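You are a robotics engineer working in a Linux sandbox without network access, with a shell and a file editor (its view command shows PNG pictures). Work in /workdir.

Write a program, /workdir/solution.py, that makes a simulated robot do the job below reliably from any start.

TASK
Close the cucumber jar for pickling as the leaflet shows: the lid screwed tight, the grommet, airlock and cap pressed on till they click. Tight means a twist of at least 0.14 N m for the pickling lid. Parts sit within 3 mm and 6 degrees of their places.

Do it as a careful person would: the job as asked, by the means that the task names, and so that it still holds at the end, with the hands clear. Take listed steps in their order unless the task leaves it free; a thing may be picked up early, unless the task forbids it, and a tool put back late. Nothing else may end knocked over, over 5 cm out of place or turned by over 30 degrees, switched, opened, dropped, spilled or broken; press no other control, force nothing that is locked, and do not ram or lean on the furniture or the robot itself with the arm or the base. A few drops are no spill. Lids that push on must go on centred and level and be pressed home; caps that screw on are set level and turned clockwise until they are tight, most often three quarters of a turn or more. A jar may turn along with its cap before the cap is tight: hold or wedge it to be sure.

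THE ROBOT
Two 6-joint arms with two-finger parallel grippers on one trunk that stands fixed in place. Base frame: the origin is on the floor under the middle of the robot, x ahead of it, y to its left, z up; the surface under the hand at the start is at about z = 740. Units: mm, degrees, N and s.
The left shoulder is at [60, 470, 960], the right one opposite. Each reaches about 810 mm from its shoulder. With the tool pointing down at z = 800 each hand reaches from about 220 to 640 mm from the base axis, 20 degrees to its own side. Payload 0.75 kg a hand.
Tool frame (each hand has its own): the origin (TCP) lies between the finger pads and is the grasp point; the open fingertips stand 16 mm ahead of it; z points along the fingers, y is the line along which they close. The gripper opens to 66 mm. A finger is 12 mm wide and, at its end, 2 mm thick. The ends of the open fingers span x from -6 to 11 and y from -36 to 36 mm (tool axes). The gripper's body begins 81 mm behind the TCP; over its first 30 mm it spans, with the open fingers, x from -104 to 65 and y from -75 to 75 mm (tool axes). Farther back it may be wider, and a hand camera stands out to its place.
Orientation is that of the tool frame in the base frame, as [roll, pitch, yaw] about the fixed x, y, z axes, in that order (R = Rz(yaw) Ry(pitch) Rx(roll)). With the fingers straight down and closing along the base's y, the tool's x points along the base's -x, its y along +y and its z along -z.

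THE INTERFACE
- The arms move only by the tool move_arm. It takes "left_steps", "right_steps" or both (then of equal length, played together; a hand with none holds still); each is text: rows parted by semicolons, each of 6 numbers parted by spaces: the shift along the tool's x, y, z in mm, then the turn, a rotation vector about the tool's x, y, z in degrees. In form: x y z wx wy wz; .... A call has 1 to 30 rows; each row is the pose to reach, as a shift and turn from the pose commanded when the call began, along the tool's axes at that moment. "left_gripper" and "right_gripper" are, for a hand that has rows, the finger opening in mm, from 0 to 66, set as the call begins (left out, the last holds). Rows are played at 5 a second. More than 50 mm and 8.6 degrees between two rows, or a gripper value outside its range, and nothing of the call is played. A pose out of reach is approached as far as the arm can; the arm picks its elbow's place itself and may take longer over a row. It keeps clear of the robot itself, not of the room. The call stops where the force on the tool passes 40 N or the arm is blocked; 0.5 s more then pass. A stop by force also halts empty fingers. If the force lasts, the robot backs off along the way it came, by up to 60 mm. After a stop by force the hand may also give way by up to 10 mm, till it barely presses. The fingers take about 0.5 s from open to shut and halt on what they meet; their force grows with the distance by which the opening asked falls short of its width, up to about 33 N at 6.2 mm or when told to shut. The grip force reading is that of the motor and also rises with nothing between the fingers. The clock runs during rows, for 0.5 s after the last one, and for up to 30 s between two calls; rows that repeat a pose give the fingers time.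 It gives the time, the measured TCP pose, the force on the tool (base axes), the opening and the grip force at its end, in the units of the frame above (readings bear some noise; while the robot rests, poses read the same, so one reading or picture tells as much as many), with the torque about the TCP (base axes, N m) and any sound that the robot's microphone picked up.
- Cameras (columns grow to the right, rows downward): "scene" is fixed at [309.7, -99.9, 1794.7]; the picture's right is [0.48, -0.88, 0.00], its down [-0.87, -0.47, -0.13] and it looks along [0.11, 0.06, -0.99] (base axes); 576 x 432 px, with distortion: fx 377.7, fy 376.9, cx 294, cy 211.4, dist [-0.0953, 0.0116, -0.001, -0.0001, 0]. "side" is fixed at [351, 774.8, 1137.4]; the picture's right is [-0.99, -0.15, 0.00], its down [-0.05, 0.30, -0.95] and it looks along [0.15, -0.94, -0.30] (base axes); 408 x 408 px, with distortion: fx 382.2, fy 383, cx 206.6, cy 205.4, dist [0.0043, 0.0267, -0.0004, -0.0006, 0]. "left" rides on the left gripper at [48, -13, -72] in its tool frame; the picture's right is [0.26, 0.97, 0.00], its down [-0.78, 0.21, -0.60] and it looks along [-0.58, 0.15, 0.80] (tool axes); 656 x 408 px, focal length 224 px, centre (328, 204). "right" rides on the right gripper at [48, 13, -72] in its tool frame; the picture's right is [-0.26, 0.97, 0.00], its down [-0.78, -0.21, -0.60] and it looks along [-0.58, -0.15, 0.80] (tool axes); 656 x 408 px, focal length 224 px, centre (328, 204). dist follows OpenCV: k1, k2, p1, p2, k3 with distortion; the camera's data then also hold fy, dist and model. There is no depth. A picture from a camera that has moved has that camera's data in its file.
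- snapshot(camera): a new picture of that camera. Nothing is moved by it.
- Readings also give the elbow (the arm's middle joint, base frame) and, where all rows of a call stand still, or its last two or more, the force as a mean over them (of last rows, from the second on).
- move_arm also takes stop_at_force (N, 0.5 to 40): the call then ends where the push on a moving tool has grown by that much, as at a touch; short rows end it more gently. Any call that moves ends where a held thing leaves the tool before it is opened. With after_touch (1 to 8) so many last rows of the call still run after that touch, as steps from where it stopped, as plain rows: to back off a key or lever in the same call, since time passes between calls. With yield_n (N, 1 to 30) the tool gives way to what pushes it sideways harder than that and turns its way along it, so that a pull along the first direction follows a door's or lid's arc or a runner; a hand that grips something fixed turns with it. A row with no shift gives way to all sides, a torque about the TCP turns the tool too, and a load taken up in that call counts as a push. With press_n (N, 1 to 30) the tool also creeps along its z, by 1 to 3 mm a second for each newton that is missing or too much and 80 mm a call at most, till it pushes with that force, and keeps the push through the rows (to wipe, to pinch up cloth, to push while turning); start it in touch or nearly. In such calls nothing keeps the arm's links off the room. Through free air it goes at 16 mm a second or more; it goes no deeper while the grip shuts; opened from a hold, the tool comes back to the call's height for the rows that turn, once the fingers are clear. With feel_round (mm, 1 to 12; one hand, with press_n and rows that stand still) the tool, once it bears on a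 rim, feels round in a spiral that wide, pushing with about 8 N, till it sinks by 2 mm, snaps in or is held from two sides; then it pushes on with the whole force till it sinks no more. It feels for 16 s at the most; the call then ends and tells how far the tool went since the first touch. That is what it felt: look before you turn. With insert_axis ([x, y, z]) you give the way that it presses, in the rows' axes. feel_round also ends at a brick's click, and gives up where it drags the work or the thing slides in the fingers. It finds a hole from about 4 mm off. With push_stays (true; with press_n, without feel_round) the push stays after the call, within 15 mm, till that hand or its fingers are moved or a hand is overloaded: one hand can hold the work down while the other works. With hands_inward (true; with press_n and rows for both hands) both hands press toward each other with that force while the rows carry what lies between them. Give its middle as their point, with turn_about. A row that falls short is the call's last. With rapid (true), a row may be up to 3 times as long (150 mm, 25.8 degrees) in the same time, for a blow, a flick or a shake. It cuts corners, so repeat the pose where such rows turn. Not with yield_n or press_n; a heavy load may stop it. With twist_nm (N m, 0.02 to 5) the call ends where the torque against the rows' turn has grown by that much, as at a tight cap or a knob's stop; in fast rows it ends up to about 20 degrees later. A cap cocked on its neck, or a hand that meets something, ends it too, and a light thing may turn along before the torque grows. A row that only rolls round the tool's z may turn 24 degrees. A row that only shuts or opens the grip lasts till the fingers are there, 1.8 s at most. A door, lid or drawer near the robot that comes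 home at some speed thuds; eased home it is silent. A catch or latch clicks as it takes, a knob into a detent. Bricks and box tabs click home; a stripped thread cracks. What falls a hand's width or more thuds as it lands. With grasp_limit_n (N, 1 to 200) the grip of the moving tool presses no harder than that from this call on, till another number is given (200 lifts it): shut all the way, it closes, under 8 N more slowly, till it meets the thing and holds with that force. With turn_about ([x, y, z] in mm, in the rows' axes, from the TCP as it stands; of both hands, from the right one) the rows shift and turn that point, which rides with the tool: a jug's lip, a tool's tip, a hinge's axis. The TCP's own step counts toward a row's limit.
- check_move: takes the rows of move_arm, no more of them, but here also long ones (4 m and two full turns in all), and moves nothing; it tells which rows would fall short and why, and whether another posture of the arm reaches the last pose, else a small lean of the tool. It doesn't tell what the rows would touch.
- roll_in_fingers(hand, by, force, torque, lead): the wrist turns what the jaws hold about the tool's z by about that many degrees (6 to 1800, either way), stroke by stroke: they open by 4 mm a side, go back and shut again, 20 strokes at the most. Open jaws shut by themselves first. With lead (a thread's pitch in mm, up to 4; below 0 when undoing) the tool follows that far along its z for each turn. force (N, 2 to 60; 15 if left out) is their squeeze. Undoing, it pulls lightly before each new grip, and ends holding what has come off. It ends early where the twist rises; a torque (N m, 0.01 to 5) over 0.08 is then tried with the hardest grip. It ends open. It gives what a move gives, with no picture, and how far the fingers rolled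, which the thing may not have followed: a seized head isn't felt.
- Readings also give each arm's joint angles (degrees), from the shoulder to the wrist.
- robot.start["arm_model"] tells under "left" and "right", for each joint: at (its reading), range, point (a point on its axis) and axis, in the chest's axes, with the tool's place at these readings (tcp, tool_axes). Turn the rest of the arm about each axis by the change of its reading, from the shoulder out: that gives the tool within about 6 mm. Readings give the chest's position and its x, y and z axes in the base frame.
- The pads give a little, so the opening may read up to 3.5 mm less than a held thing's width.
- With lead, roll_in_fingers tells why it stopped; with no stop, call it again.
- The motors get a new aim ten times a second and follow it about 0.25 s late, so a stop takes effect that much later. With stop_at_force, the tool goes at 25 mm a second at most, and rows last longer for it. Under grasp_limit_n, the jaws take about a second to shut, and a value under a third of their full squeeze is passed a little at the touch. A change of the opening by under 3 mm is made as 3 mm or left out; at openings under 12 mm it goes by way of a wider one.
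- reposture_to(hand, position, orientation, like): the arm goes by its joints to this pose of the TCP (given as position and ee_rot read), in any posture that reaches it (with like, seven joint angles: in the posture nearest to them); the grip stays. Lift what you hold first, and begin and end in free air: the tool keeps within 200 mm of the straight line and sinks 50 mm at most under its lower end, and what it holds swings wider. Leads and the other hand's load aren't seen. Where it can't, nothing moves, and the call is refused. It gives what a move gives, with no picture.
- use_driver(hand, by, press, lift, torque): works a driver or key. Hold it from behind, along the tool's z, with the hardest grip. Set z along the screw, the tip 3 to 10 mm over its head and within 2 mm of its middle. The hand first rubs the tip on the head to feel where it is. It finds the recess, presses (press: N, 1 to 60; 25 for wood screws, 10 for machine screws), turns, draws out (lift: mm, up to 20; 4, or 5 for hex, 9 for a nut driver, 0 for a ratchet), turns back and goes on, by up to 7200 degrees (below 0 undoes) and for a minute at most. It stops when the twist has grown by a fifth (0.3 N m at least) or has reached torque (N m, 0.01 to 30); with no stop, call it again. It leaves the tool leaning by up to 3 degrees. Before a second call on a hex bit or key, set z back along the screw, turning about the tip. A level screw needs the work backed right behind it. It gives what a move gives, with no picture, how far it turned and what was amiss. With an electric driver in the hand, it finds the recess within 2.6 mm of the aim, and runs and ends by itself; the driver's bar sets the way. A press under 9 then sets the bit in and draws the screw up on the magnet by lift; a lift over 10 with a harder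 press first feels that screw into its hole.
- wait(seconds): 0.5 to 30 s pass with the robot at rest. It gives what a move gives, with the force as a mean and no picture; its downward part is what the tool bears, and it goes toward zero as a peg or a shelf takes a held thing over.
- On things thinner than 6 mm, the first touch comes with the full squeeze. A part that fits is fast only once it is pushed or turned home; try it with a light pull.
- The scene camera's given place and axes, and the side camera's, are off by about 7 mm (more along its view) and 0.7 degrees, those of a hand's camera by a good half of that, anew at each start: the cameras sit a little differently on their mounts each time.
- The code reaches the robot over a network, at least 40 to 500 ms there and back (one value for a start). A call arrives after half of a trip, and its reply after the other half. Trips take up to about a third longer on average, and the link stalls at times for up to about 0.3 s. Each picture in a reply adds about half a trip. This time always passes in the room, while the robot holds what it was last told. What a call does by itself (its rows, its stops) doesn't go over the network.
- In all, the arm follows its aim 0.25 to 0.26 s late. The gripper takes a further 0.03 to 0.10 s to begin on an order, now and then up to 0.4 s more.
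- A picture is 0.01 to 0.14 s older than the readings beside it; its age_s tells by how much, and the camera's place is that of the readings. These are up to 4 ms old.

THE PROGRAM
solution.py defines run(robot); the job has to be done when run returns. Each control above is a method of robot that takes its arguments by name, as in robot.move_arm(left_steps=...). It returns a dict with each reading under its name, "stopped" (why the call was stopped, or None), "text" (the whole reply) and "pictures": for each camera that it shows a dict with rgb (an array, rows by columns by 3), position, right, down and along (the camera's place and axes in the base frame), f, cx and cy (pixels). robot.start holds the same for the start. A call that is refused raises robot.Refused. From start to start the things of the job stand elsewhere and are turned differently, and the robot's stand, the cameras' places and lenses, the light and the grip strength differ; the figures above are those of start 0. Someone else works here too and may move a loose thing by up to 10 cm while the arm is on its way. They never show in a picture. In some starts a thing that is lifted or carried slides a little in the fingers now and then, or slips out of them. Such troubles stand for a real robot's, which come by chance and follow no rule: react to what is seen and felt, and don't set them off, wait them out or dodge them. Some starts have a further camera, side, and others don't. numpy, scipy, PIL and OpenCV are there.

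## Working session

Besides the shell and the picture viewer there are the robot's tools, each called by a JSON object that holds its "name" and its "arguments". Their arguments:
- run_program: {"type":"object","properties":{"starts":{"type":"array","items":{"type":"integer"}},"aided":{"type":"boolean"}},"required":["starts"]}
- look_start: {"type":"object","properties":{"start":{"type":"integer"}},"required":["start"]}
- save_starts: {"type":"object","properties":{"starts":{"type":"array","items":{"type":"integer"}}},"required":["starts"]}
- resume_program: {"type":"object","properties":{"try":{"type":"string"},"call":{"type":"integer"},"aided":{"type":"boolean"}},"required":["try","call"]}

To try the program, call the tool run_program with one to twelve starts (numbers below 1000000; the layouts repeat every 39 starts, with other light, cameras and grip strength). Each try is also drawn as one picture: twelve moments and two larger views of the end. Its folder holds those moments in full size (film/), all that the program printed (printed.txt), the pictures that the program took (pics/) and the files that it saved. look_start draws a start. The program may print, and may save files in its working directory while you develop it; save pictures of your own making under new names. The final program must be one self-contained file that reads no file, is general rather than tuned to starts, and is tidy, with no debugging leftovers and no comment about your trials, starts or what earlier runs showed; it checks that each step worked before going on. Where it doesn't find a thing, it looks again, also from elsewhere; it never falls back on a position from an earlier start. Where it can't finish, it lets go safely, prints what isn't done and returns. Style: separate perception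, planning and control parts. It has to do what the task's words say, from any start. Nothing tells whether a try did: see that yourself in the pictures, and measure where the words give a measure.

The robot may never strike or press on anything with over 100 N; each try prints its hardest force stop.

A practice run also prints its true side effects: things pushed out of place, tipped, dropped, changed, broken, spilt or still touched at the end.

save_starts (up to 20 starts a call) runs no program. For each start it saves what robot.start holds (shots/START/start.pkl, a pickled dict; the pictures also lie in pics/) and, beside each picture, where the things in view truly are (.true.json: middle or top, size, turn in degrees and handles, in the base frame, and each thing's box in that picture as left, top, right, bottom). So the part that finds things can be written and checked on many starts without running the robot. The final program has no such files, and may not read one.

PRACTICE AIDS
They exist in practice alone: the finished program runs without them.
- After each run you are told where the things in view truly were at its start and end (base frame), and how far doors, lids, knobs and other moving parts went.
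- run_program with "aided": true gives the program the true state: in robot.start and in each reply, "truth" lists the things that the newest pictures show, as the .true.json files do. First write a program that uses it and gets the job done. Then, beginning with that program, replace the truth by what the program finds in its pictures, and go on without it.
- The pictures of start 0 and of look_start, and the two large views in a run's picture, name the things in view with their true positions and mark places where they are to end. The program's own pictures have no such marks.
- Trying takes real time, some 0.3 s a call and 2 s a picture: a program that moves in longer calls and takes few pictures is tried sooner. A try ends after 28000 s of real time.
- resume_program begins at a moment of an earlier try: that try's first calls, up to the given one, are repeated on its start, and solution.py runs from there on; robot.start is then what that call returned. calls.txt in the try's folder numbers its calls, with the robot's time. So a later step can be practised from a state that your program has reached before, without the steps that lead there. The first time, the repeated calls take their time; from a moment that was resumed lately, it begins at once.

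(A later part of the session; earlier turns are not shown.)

```bash
cd /workdir && cat runs/019_start12/log.txt | cut -c1-170 | sed -n '1,140p'
```

```text
  1   1.6   mv l 5 p [ 259.6  198.7 1058.9] lead [-0.2  3.7  3.1] F [ 1.3 -2.5  1.5] [ 0.04 -0.01  0.03] g 65.9 0.0  
  4   3.9   mv l 6 p [ 430.5  191.7 1049.1] lead [ 2.  -1.3 -2.7] F [-5.9  3.  -2.4] [ 0.02 -0.06  0.05] g 65.9 0.0  
  7   6.0   mv l 6 p [ 440.2  298.7 1040.5] lead [-1.2  3.9  2.6] F [ 5.3 -2.2  1.9] [-0.01  0.02 -0.05] g 65.9 0.1  
 10   9.3   mv l 12 p [ 379.5  400.6 1051. ] lead [-1.5  0.7  0.7] F [ 3.  -1.5  1. ] [0.03 0.09 0.06] g 65.9 0.1  
 13  11.7   mv l 8 p [ 290.6  299.8 1067.7] lead [ 0.9 -1.8  0.5] F [-2.1  1.8 -1.3] [-0.08 -0.03 -0.06] g 65.9 0.1  
 16  14.2   mv l 8 p [ 299.2  538.8 1111.8] lead [-2.   1.6 -0.8] F [ 2.3 -0.5  1.7] [-0.05  0.05  0.06] g 65.9 0.0  
 17  14.2 CHECKPOINT press call 17
 17  14.2 PICK press left tilt 18 head 310 cost 0.9 [422.06  78.14 759.25]
 18  23.0   mv l 16 p [419.   75.5 831.6] lead [ 1.  -4.4 -2. ] F [-2.7  4.1  1.4] [ 0.05  0.02 -0.06] g 25.9 0.1  
 19  23.0     fit p19 press 0.68/1.00/0.94 d [ 1.3  1.3 -0.5] 0.0 deg foot [423.4  79.5 739.5] 
 19  23.0     fit p19 press 0.68/1.00/0.94 d [ 0.4 -0.2 -0.8] 0.0 deg foot [422.8  77.6 739.2] 
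 20  24.5   mv l 3 p [422.1  73.6 780.6] lead [-3.9  1.8 -8.9] F [-0.9 -0.8  0.8] [0.07 0.03 0.05] g 25.9 0.1  
 21  25.5   mv l 2 p [421.   73.1 773.3] lead [-3.7  2.1 -7.4] F [-0.8 -0.4  2.1] [0.06 0.01 0.05] g 25.9 0.1  
 22  26.9   mv l 4 p [421.2  73.2 772.7] lead [-0.2 -0.1  0.6] F [-0.16  0.62  0.38] [ 0.04  0.04 -0.05] g 12.8 23.3  
 23  28.3   mv l 4 p [421.4  72.4 826.4] lead [ 2.5 -2.5 11.4] F [-0.2  0.5 -3.3] [-0.05 -0.01 -0.04] g 12.8 22.9  
 24  28.3     fit p24 press 0.93/0.50/0.91 d [ 0.9 -0.9 -0.1] 0.6 deg foot [423.7  76.7 793. ] 
 24  28.3 held [-1.9   0.3  -1.21] [-0.3  -0.01 -0.95]
 25  31.9   mv l 14 p [314.3 -97.5 992.3] lead [-2.7 -3.3 -7.2] F [-3.   7.3 -2. ] [ 0.01  0.01 -0.04] g 12.8 23.1  
 26  31.9     fit p26 jar 0.76/0.70/0.62 d [-1.8 -1.8 -2. ] 0.0 deg foot [386.7 -47.1 738. ] 
 26  31.9     fit p26 jar 0.78/0.70/0.62 d [ 0.4  0.1 -0.3] 0.0 deg foot [387.1 -46.9 737.7] 
 26  31.9     fit p26 press 0.85/0.51/0.91 d [ 0.2  0.  -0.1] 0.3 deg foot [316.7 -92.9 959.4] 
 27  33.7   mv l 4 p [385.5 -53.6 950.6] lead [-0.4  2.   9. ] F [ 4.9 -8.6  1. ] [0.02 0.01 0.05] g 12.8 23.0  
 28  34.7   mv l 2 p [384.6 -52.3 946.6] lead [0.4 1.9 4. ] F [ 4.7 -7.7  0.2] [0.01 0.08 0.02] g 12.8 23.5  
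 29  35.7   mv l 2 p [384.9 -50.7 943.4] lead [1.  1.1 4.4] F [ 4.1 -6.7  0.3] [ 0.    0.04 -0.02] g 12.8 23.0  
 29  35.7     off [ 0.   0.9 49.7]
 30  36.7   mv l 2 p [385.4 -51.1 942.1] lead [0.1 0.6 2.3] F [ 3.8 -5.1 -0.2] [0.04 0.04 0.02] g 12.8 23.8  
 30  36.7     off [ 0.7  0.4 48.4]
 31  37.7   mv l 2 p [384.2 -52.1 940.5] lead [0.7 1.4 0.6] F [ 4.7 -6.1  1.6] [0.07 0.   0.  ] g 12.8 22.6  
 31  37.7     off [-0.7 -0.8 46.8]
 32  38.7   mv l 2 p [385.6 -51.2 938.1] lead [ 0.2  1.5 -0.4] F [ 3.2 -5.1  0.5] [ 0.06  0.02 -0.02] g 12.8 22.8  
 32  38.7     off [ 0.9  0.3 44.4]
 33  39.6   mv l 2 p [384.7 -51.1 931.9] lead [-0.   1.   2.4] F [ 4.9 -7.2  0.2] [ 0.05  0.03 -0.08] g 12.8 23.0  
 33  39.6     off [-0.1  0.2 38.2]
 34  40.9   mv l 3 p [384.3 -51.4 921.1] lead [0.2 1.5 1.8] F [ 3.4 -6.6 -0.2] [0.08 0.04 0.03] g 12.8 23.0  
 34  40.9     off [-0.4 -0.3 27.4]
 35  42.0   mv l 3 p [384.2 -50.6 909.9] lead [0.6 1.6 1.7] F [ 4.4 -6.5 -0.1] [0.04 0.09 0.05] g 12.8 23.3  
 35  42.0     off [-0.2  0.4 16.2]
 36  43.2   mv l 3 p [384.4 -50.3 902.1] lead [ 0.1  1.5 -1.8] F [ 2.7 -5.1  0.5] [0.05 0.08 0.02] g 12.8 23.1  
 36  43.2     off [0.2 0.5 8.3]
 37  44.2   mv l 2 p [384.  -50.9 897.6] lead [ 0.2  1.8 -0.5] F [ 2.3 -5.6 -0.2] [0.08 0.06 0.03] g 12.8 22.4  
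 37  44.2     off [-0.1 -0.3  3.9]
 38  45.2   mv l 2 p [384.3 -49.9 893.3] lead [0.2 1.5 0.6] F [ 4.1 -6.6  1.9] [ 0.07  0.08 -0.05] g 12.8 23.0  
 38  45.2     off [ 0.5  0.6 -0.5]
 39  46.2   mv l 2 p [384.1 -50.2 893.4] lead [-0.4  1.4 -2.6] F [ 2.  -2.5 -0.7] [ 0.04 -0.07 -0.09] g 12.8 22.4  
 39  46.2     off [ 0.2  0.2 -0.4]
 40  47.2   mv l 2 p [384.4 -51.  892.9] lead [-1.   2.3 -5.3] F [ 3.3 -4.7  4. ] [ 0.22 -0.03  0.07] g 12.8 23.1  
 40  47.2     off [ 0.7 -0.8 -0.9]
 41  47.2 TRUTH jar [386.0, -48.0, 823.0] [740.0, 905.0] yaw 1.0 tilt 0 | press [386.0, -48.0, 882.0] [862.0, 902.0] yaw 94.0 tilt 1 |
 42  48.3   mv l 2 p [383.4 -50.1 892.8] lead [ 1.  -0.9  0.1] F [-1.4  2.4 -1.7] [-0.04  0.   -0.04] g 25.6 0.1  
 43  49.7   mv l 4 p [384.8 -51.9 972.8] lead [ 0.9 -0.5 -8.6] F [-3.   6.5 -1.4] [-0.01 -0.08 -0.04] g 25.6 0.1  
 44  49.7     fit p44 press 0.83/0.92/0.76 d [ 0.1 -0.   0.4] 0.0 deg foot [387.1 -47.  860.5] 
 44  49.7     fit p44 press 0.82/0.92/0.76 d [0.1 0.1 0.1] 0.0 deg foot [387.2 -46.8 860.6] 
 45  49.7 TRUTH jar [386.0, -48.0, 823.0] [740.0, 905.0] yaw 1.0 tilt 0 | press [386.0, -49.0, 881.0] [862.0, 901.0] yaw 94.0 tilt 0 | press [386.0, -49.0, 881.0] [862.0,
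 45  49.7 CHECKPOINT weight call 45
 45  49.7 PICK weight left tilt 18 head 330 cost 1.3 [562.36 173.15 756.85]
 46  53.0   mv l 11 p [564.5 165.4 837.3] lead [-2.5  1.4 -8.6] F [ 1.2 -0.2  0.7] [0.03 0.07 0.01] g 37.8 0.1  
 47  53.0     fit p47 weight 0.82/0.94/0.98 d [-0.8 -0.   0.7] 0.0 deg foot [561.6 173.1 740.7] 
 47  53.0     fit p47 weight 0.83/0.94/0.98 d [-0.3  0.   0.4] 0.0 deg foot [561.8 172.9 740.4] 
 48  54.5   mv l 3 p [561.5 167.5 779.3] lead [-4.1  1.3 -8.6] F [ 1.7 -0.7  1.2] [ 0.05  0.02 -0.02] g 37.8 0.1  
 49  55.5   mv l 2 p [559.2 166.7 772.7] lead [-2.5  1.7 -7.1] F [-0.7  1.7  1.1] [-0.06 -0.05  0.03] g 37.8 0.1  
 50  56.5   mv l 2 p [560.5 166.1 772.4] lead [-2.   2.4 -6.3] F [0.2 0.1 3.7] [0.07 0.12 0.12] g 37.8 0.0  
 51  57.5   mv l 2 p [560.1 166.5 772.4] lead [-1.2  2.4 -6.2] F [-2.4  0.9  2. ] [-0.01 -0.07 -0.09] g 37.8 0.0  
 52  58.5   mv l 2 p [561.2 166.1 772.6] lead [-1.5  2.8 -6.2] F [-1.5  0.8  1.4] [ 0.03  0.05 -0.02] g 37.8 0.1  
 53  59.9   mv l 4 p [561.1 165.9 772.6] lead [ 0.1  0.2 -0. ] F [ 0.37 -0.12 -0.25] [ 0.08 -0.01  0.02] g 29.1 32.8  
 54  61.3   mv l 4 p [558.5 166.8 820.8] lead [ 5.6 -1.8 17.6] F [ 0.5  0.5 -3.7] [-0.02 -0.04  0.01] g 29.1 33.6  
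 55  61.3     fit p55 weight 0.92/0.64/0.91 d [-0.1 -0.2 -0.2] 0.9 deg foot [557.6 173.4 788.5] 
 55  61.3 held [ 0.36 -0.33 -1.77] [-0.3   0.   -0.95]
 56  63.9   mv l 9 p [ 462.4   44.  1021.3] lead [1.1 1.9 7.4] F [-2.4  1.4 -3.2] [-0.01 -0.07  0.06] g 29.1 32.8  
 57  63.9     fit p57 weight 0.93/0.64/0.96 d [0.2 0.1 0.2] 0.3 deg foot [460.9  51.4 989.7] 
 58  66.0   mv l 6 p [384.9 -54.5 967.8] lead [ 1.2  0.9 -9. ] F [-0.4  1.3  0.1] [ 0.07  0.07 -0.08] g 29.1 33.3  
 59  67.2   mv l 3 p [384.6 -53.3 945.5] lead [ 1.7  1.5 -9.2] F [ 0.5 -0.3  0.4] [ 0.07  0.01 -0.03] g 29.1 33.1  
 60  68.2   mv l 2 p [385.9 -53.7 940.9] lead [ 0.7  1.7 -8.5] F [-1.   2.  -0.4] [ 0.04  0.06 -0.04] g 29.1 32.8  
 60  68.2     off [-0.  -0.2 45.1]
 61  69.2   mv l 2 p [386.6 -52.6 937.1] lead [-0.1  0.8 -8. ] F [-1.9  2.1 -1. ] [ 0.   -0.04  0.  ] g 29.1 33.1  
 61  69.2     off [ 0.8  1.  41.3]
 62  70.2   mv l 2 p [386.1 -53.5 933.8] lead [-0.6  0.8 -8.1] F [ 0.9 -1.7  0.7] [0.05 0.   0.03] g 29.1 33.0  
 62  70.2     off [ 0.2 -0.1 38.1]
 63  71.2   mv l 2 p [385.9 -53.3 930.7] lead [-0.7  0.7 -8.3] F [ 0.6 -0.9  0.4] [0.06 0.02 0.05] g 29.1 32.8  
 63  71.2     off [-0.   0.2 35. ]
 64  72.4   mv l 3 p [386.2 -52.9 919.1] lead [-1.3  0.6 -8.1] F [ 0.2 -1.5 -0.1] [0.04 0.02 0.02] g 29.1 32.5  
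 64  72.4     off [ 0.4  0.4 23.4]
 65  73.5   mv l 3 p [386.  -52.5 907.8] lead [-1.9  0.4 -8.2] F [ 1.1 -0.5 -0.2] [0.04 0.02 0.04] g 29.1 33.3  
 65  73.5     off [ 0.4  0.7 12. ]
 66  74.7   mv l 3 p [384.5 -52.4 898.6] lead [-0.7 -0.4 -7. ] F [-3.4  4.6 -1.1] [-0.05 -0.05  0.06] g 29.1 33.1  
 66  74.7     off [-1.4  0.9  2.9]
 67  75.7   mv l 2 p [385.9 -54.7 898.7] lead [ -0.8   1.5 -10.3] F [-0.1 -1.   0.4] [0.05 0.05 0.05] g 29.1 32.6  
 67  75.7     off [ 0.4 -1.8  3. ]
 68  76.7   mv l 2 p [386.3 -54.1 895.5] lead [ -1.6   2.5 -10.4] F [ 1.4 -2.   3.7] [0.1  0.   0.09] g 29.1 33.3  
 68  76.7     off [ 0.9 -1.2 -0.3]
 69  76.7 TRUTH jar [386.0, -48.0, 823.0] [740.0, 905.0] yaw 1.0 tilt 0 | weight [387.0, -49.0, 883.0] [866.0, 901.0] yaw -156.0 tilt 1 |
 70  77.8   mv l 2 p [386.4 -53.9 895.4] lead [-0.1 -0.2  0.1] F [ 0.4 -0.2  0.1] [-0.01 -0.01  0.03] g 37.1 0.0  
 71  79.2   mv l 4 p [385.7 -53.6 969.5] lead [ 0.9 -0.9 -5.9] F [-5.2  7.1 -2.2] [ 0.    0.01 -0.02] g 37.1 0.1  
 72  79.2     fit p72 weight 0.80/1.00/0.95 d [ 1.3 -0.5  0.2] 0.0 deg foot [388.2 -47.5 864. ] 
 72  79.2     fit p72 weight 0.80/1.00/0.95 d [0.2 0.2 0.1] 0.0 deg foot [388.4 -47.3 864. ] 
 73  79.2 TRUTH jar [386.0, -48.0, 823.0] [740.0, 905.0] yaw 1.0 tilt 0 | press [386.0, -49.0, 881.0] [862.0, 901.0] yaw 94.0 tilt 0 | weight [387.0, -49.0, 883.0] [866.0
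 73  79.2 CHECKPOINT lid call 73
 73  79.2 PICK lid right tilt 0 head 30 cost 0.9 [ 484.69 -196.3   757.75]
 74  84.0   mv l 18 p [ 305.7  541.2 1111.3] lead [-5.6 -1.2 -1.4] F [2.5 1.1 1.8] [-0.02 -0.07  0.03] g 37.1 0.1  
 75  87.4   mv r 14 p [ 482.8 -201.4  837.9] lead [ 1.4  2.8 -4.7] F [-3.3 -1.8 -0.1] [0.01 0.05 0.02] g 55.0 0.1  
 76  87.4     fit p76 lid 0.93/0.97/0.97 d [ 0.4  0.4 -0.4] 0.0 deg foot [ 485.1 -195.9  739.6] 
 76  87.4     fit p76 lid 0.93/0.97/0.97 d [ 0.1  0.  -0.1] 0.0 deg foot [ 484.9 -196.3  739.9] 
 77  89.0   mv r 3 p [ 485.8 -199.1  784.8] lead [-5.  -0.7 -9.6] F [0.7 0.1 1.9] [ 0.    0.06 -0.02] g 55.0 0.1  
 78  90.0   mv r 2 p [ 483.1 -198.8  775.8] lead [-3.6 -0.1 -6.8] F [-0.5 -0.7  1.5] [-0.03  0.    0.04] g 55.0 0.0  
 79  91.0   mv r 2 p [ 483.  -196.7  775.4] lead [-2.4 -1.  -6.5] F [-0.1  0.   1.6] [-0.08  0.03  0.01] g 55.0 0.0  
 80  92.0   mv r 2 p [ 483.2 -197.3  774.6] lead [-1.3 -1.6 -5.6] F [-1.8 -2.1  1. ] [ 0.02  0.01 -0.07] g 55.0 0.1  
 81  93.0   mv r 2 p [ 485.7 -197.   777.9] lead [ 0.9  0.4 -2.7] F [-4.6 -2.9 -0.5] [ 0.04 -0.07  0.03] g 55.0 0.1  
 82  94.4   mv r 4 p [ 485.8 -197.5  778.3] lead [-0.1  0.5 -0.4] F [-1.46 -1.2   0.15] [0.02 0.02 0.04] g 40.6 32.8  
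 83  95.8   mv r 4 p [ 484.4 -200.2  829.7] lead [ 2.9  3.8 10.8] F [-0.1 -0.2 -3.4] [ 0.03 -0.05  0.  ] g 40.6 32.9  
 84  95.8     fit p84 lid 0.78/0.69/0.95 d [-0.5  0.1 -0.5] 0.8 deg foot [ 482.8 -199.1  790.7] 
 84  95.8 held [1.75 0.22 1.25] [ 0.02  0.01 -1.  ]
 85  98.2   mv r 7 p [ 487.7 -173.3 1032.4] lead [-0.3  0.8  3.6] F [-3.3 -1.8 -3.6] [ 0.06 -0.01 -0.06] g 40.6 33.0  
 86  98.2     fit p86 lid 0.79/0.70/0.94 d [0.7 0.2 0.9] 0.2 deg foot [ 487.7 -173.1  994.3] 
 87 100.5   mv r 6 p [390.7 -41.9 969.6] lead [ 0.4 -2.4 -4.6] F [0.  1.6 1. ] [0.01 0.   0.04] g 40.6 33.3  
 88 101.5   mv r 2 p [389.8 -43.2 949.9] lead [ 1.8 -2.7  4.1] F [4.5 6.6 1.2] [0.01 0.08 0.09] g 40.6 33.3  
 89 102.5   mv r 2 p [391.4 -45.  945.4] lead [ 0.6 -1.2  5.5] F [4.9 7.7 0.3] [ 0.01  0.06 -0.04] g 40.6 33.2  
 89 102.5     off [ 0.3 -0.9  8.3]
 90 103.4   mv r 2 p [392.  -44.2 944.7] lead [-0.6 -0.9  2.7] F [4.8 6.2 0. ] [ 0.    0.06 -0.04] g 40.6 32.5  
 90 103.4     off [1.  0.1 7.6]
 91 104.4   mv r 2 p [391.2 -45.7 938. ] lead [-0.6  0.5  6. ] F [4.8 7.8 0.2] [-0.01 -0.04  0.  ] g 40.6 33.6  
 91 104.4     off [-0.  -1.5  1. ]
 92 105.4   mv r 2 p [391.3 -45.6 937.9] lead [-0.6  1.6  2.9] F [3.3 5.1 1.2] [-0.13  0.06 -0.03] g 40.6 33.2  
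 92 105.4     off [ 0.1 -1.3  0.9]
 93 106.4   mv r 2 p [391.6 -45.1 936.7] lead [-1.1  2.2  0.8] F [2.5 2.9 3.9] [-0.21  0.12 -0.02] g 40.6 33.1  
 93 106.4     off [ 0.5 -0.6 -0.3]
 94 107.4   mv r 2 p [391.8 -45.1 936.7] lead [-1.6  2.7 -2.4] F [1.1 2.1 5.2] [-0.42 -0.23 -0.09] g 40.6 32.4  
 94 107.4     off [ 0.8 -0.3 -0.2]
 95 107.4 TRUTH jar [386.0, -48.0, 823.0] [740.0, 905.0] yaw 1.0 tilt 0 | lid [386.0, -48.0, 917.0] [899.0, 935.0] yaw 111.0 tilt 0 |
 96 108.6   mv r 2 p [392.  -44.3 936.5] lead [-0.2 -0.8  0.2] F [0.7 2.3 0.1] [ 0.06  0.   -0.01] g 54.4 0.1  
 97 109.8   mv r 3 p [391.9 -45.3 974.9] lead [-0.3  1.9 -4.5] F [-5.2 -7.  -1.8] [0.06 0.02 0.04] g 54.4 0.1  
 98 109.8     fit p98 lid 0.87/0.96/0.95 d [ 0.2 -0.8 -0.2] 0.0 deg foot [389.6 -44.4 898.5] 
 98 109.8     fit p98 lid 0.86/0.96/0.95 d [ 0. -0.  0.] 0.0 deg foot [389.6 -44.4 898.5] 
 99 109.8 TRUTH jar [386.0, -48.0, 823.0] [740.0, 905.0] yaw 1.0 tilt 0 | press [386.0, -49.0, 881.0] [862.0, 901.0] yaw 94.0 tilt 0 | lid [386.0, -48.0, 917.0] [899.0, 9
 99 109.8 STROKE right tilt 0 head 130 cost 2.4 160.0
100 113.6   mv r 12 p [390.  -47.7 958.8] lead [-2.8  1.3  2.5] F [2.3 2.8 0.8] [ 0.05 -0.02 -0.06] g 54.4 0.1  
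101 113.6     fit p101 lid 0.81/0.92/0.87 d [-0.1 -0.2 -0.3] 0.0 deg foot [389.5 -44.6 898.2] 
101 113.6     fit p101 lid 0.82/0.92/0.87 d [ 0.   0.1 -0.1] 0.0 deg foot [389.6 -44.4 898.2] 
102 114.9   mv r 2 p [387.  -47.4 942.2] lead [-2.   1.2  0.7] F [3.4 5.6 0.9] [-0.01  0.03 -0.04] g 54.4 0.0  
103 115.9   mv r 2 p [386.9 -45.9 936.9] lead [-2.1  0.2  0.9] F [3.8 5.  0.8] [-0.05 -0.03 -0.02] g 54.4 0.1  
104 117.3   mv r 4 p [386.7 -45.9 936.9] lead [ 0.2 -0.  -0. ] F [0.1  0.01 0.37] [ 0.26 -0.19  0.02] g 40.6 33.1  
105 122.9   mv r 21 p [391.9 -49.8 934.3] lead [ -3.2  -2.3 -16.7] F [ 3.5  3.1 12.3] [-0.31  0.02  0.09] g 40.6 33.0 {'twist_nm': 0.14} 
```

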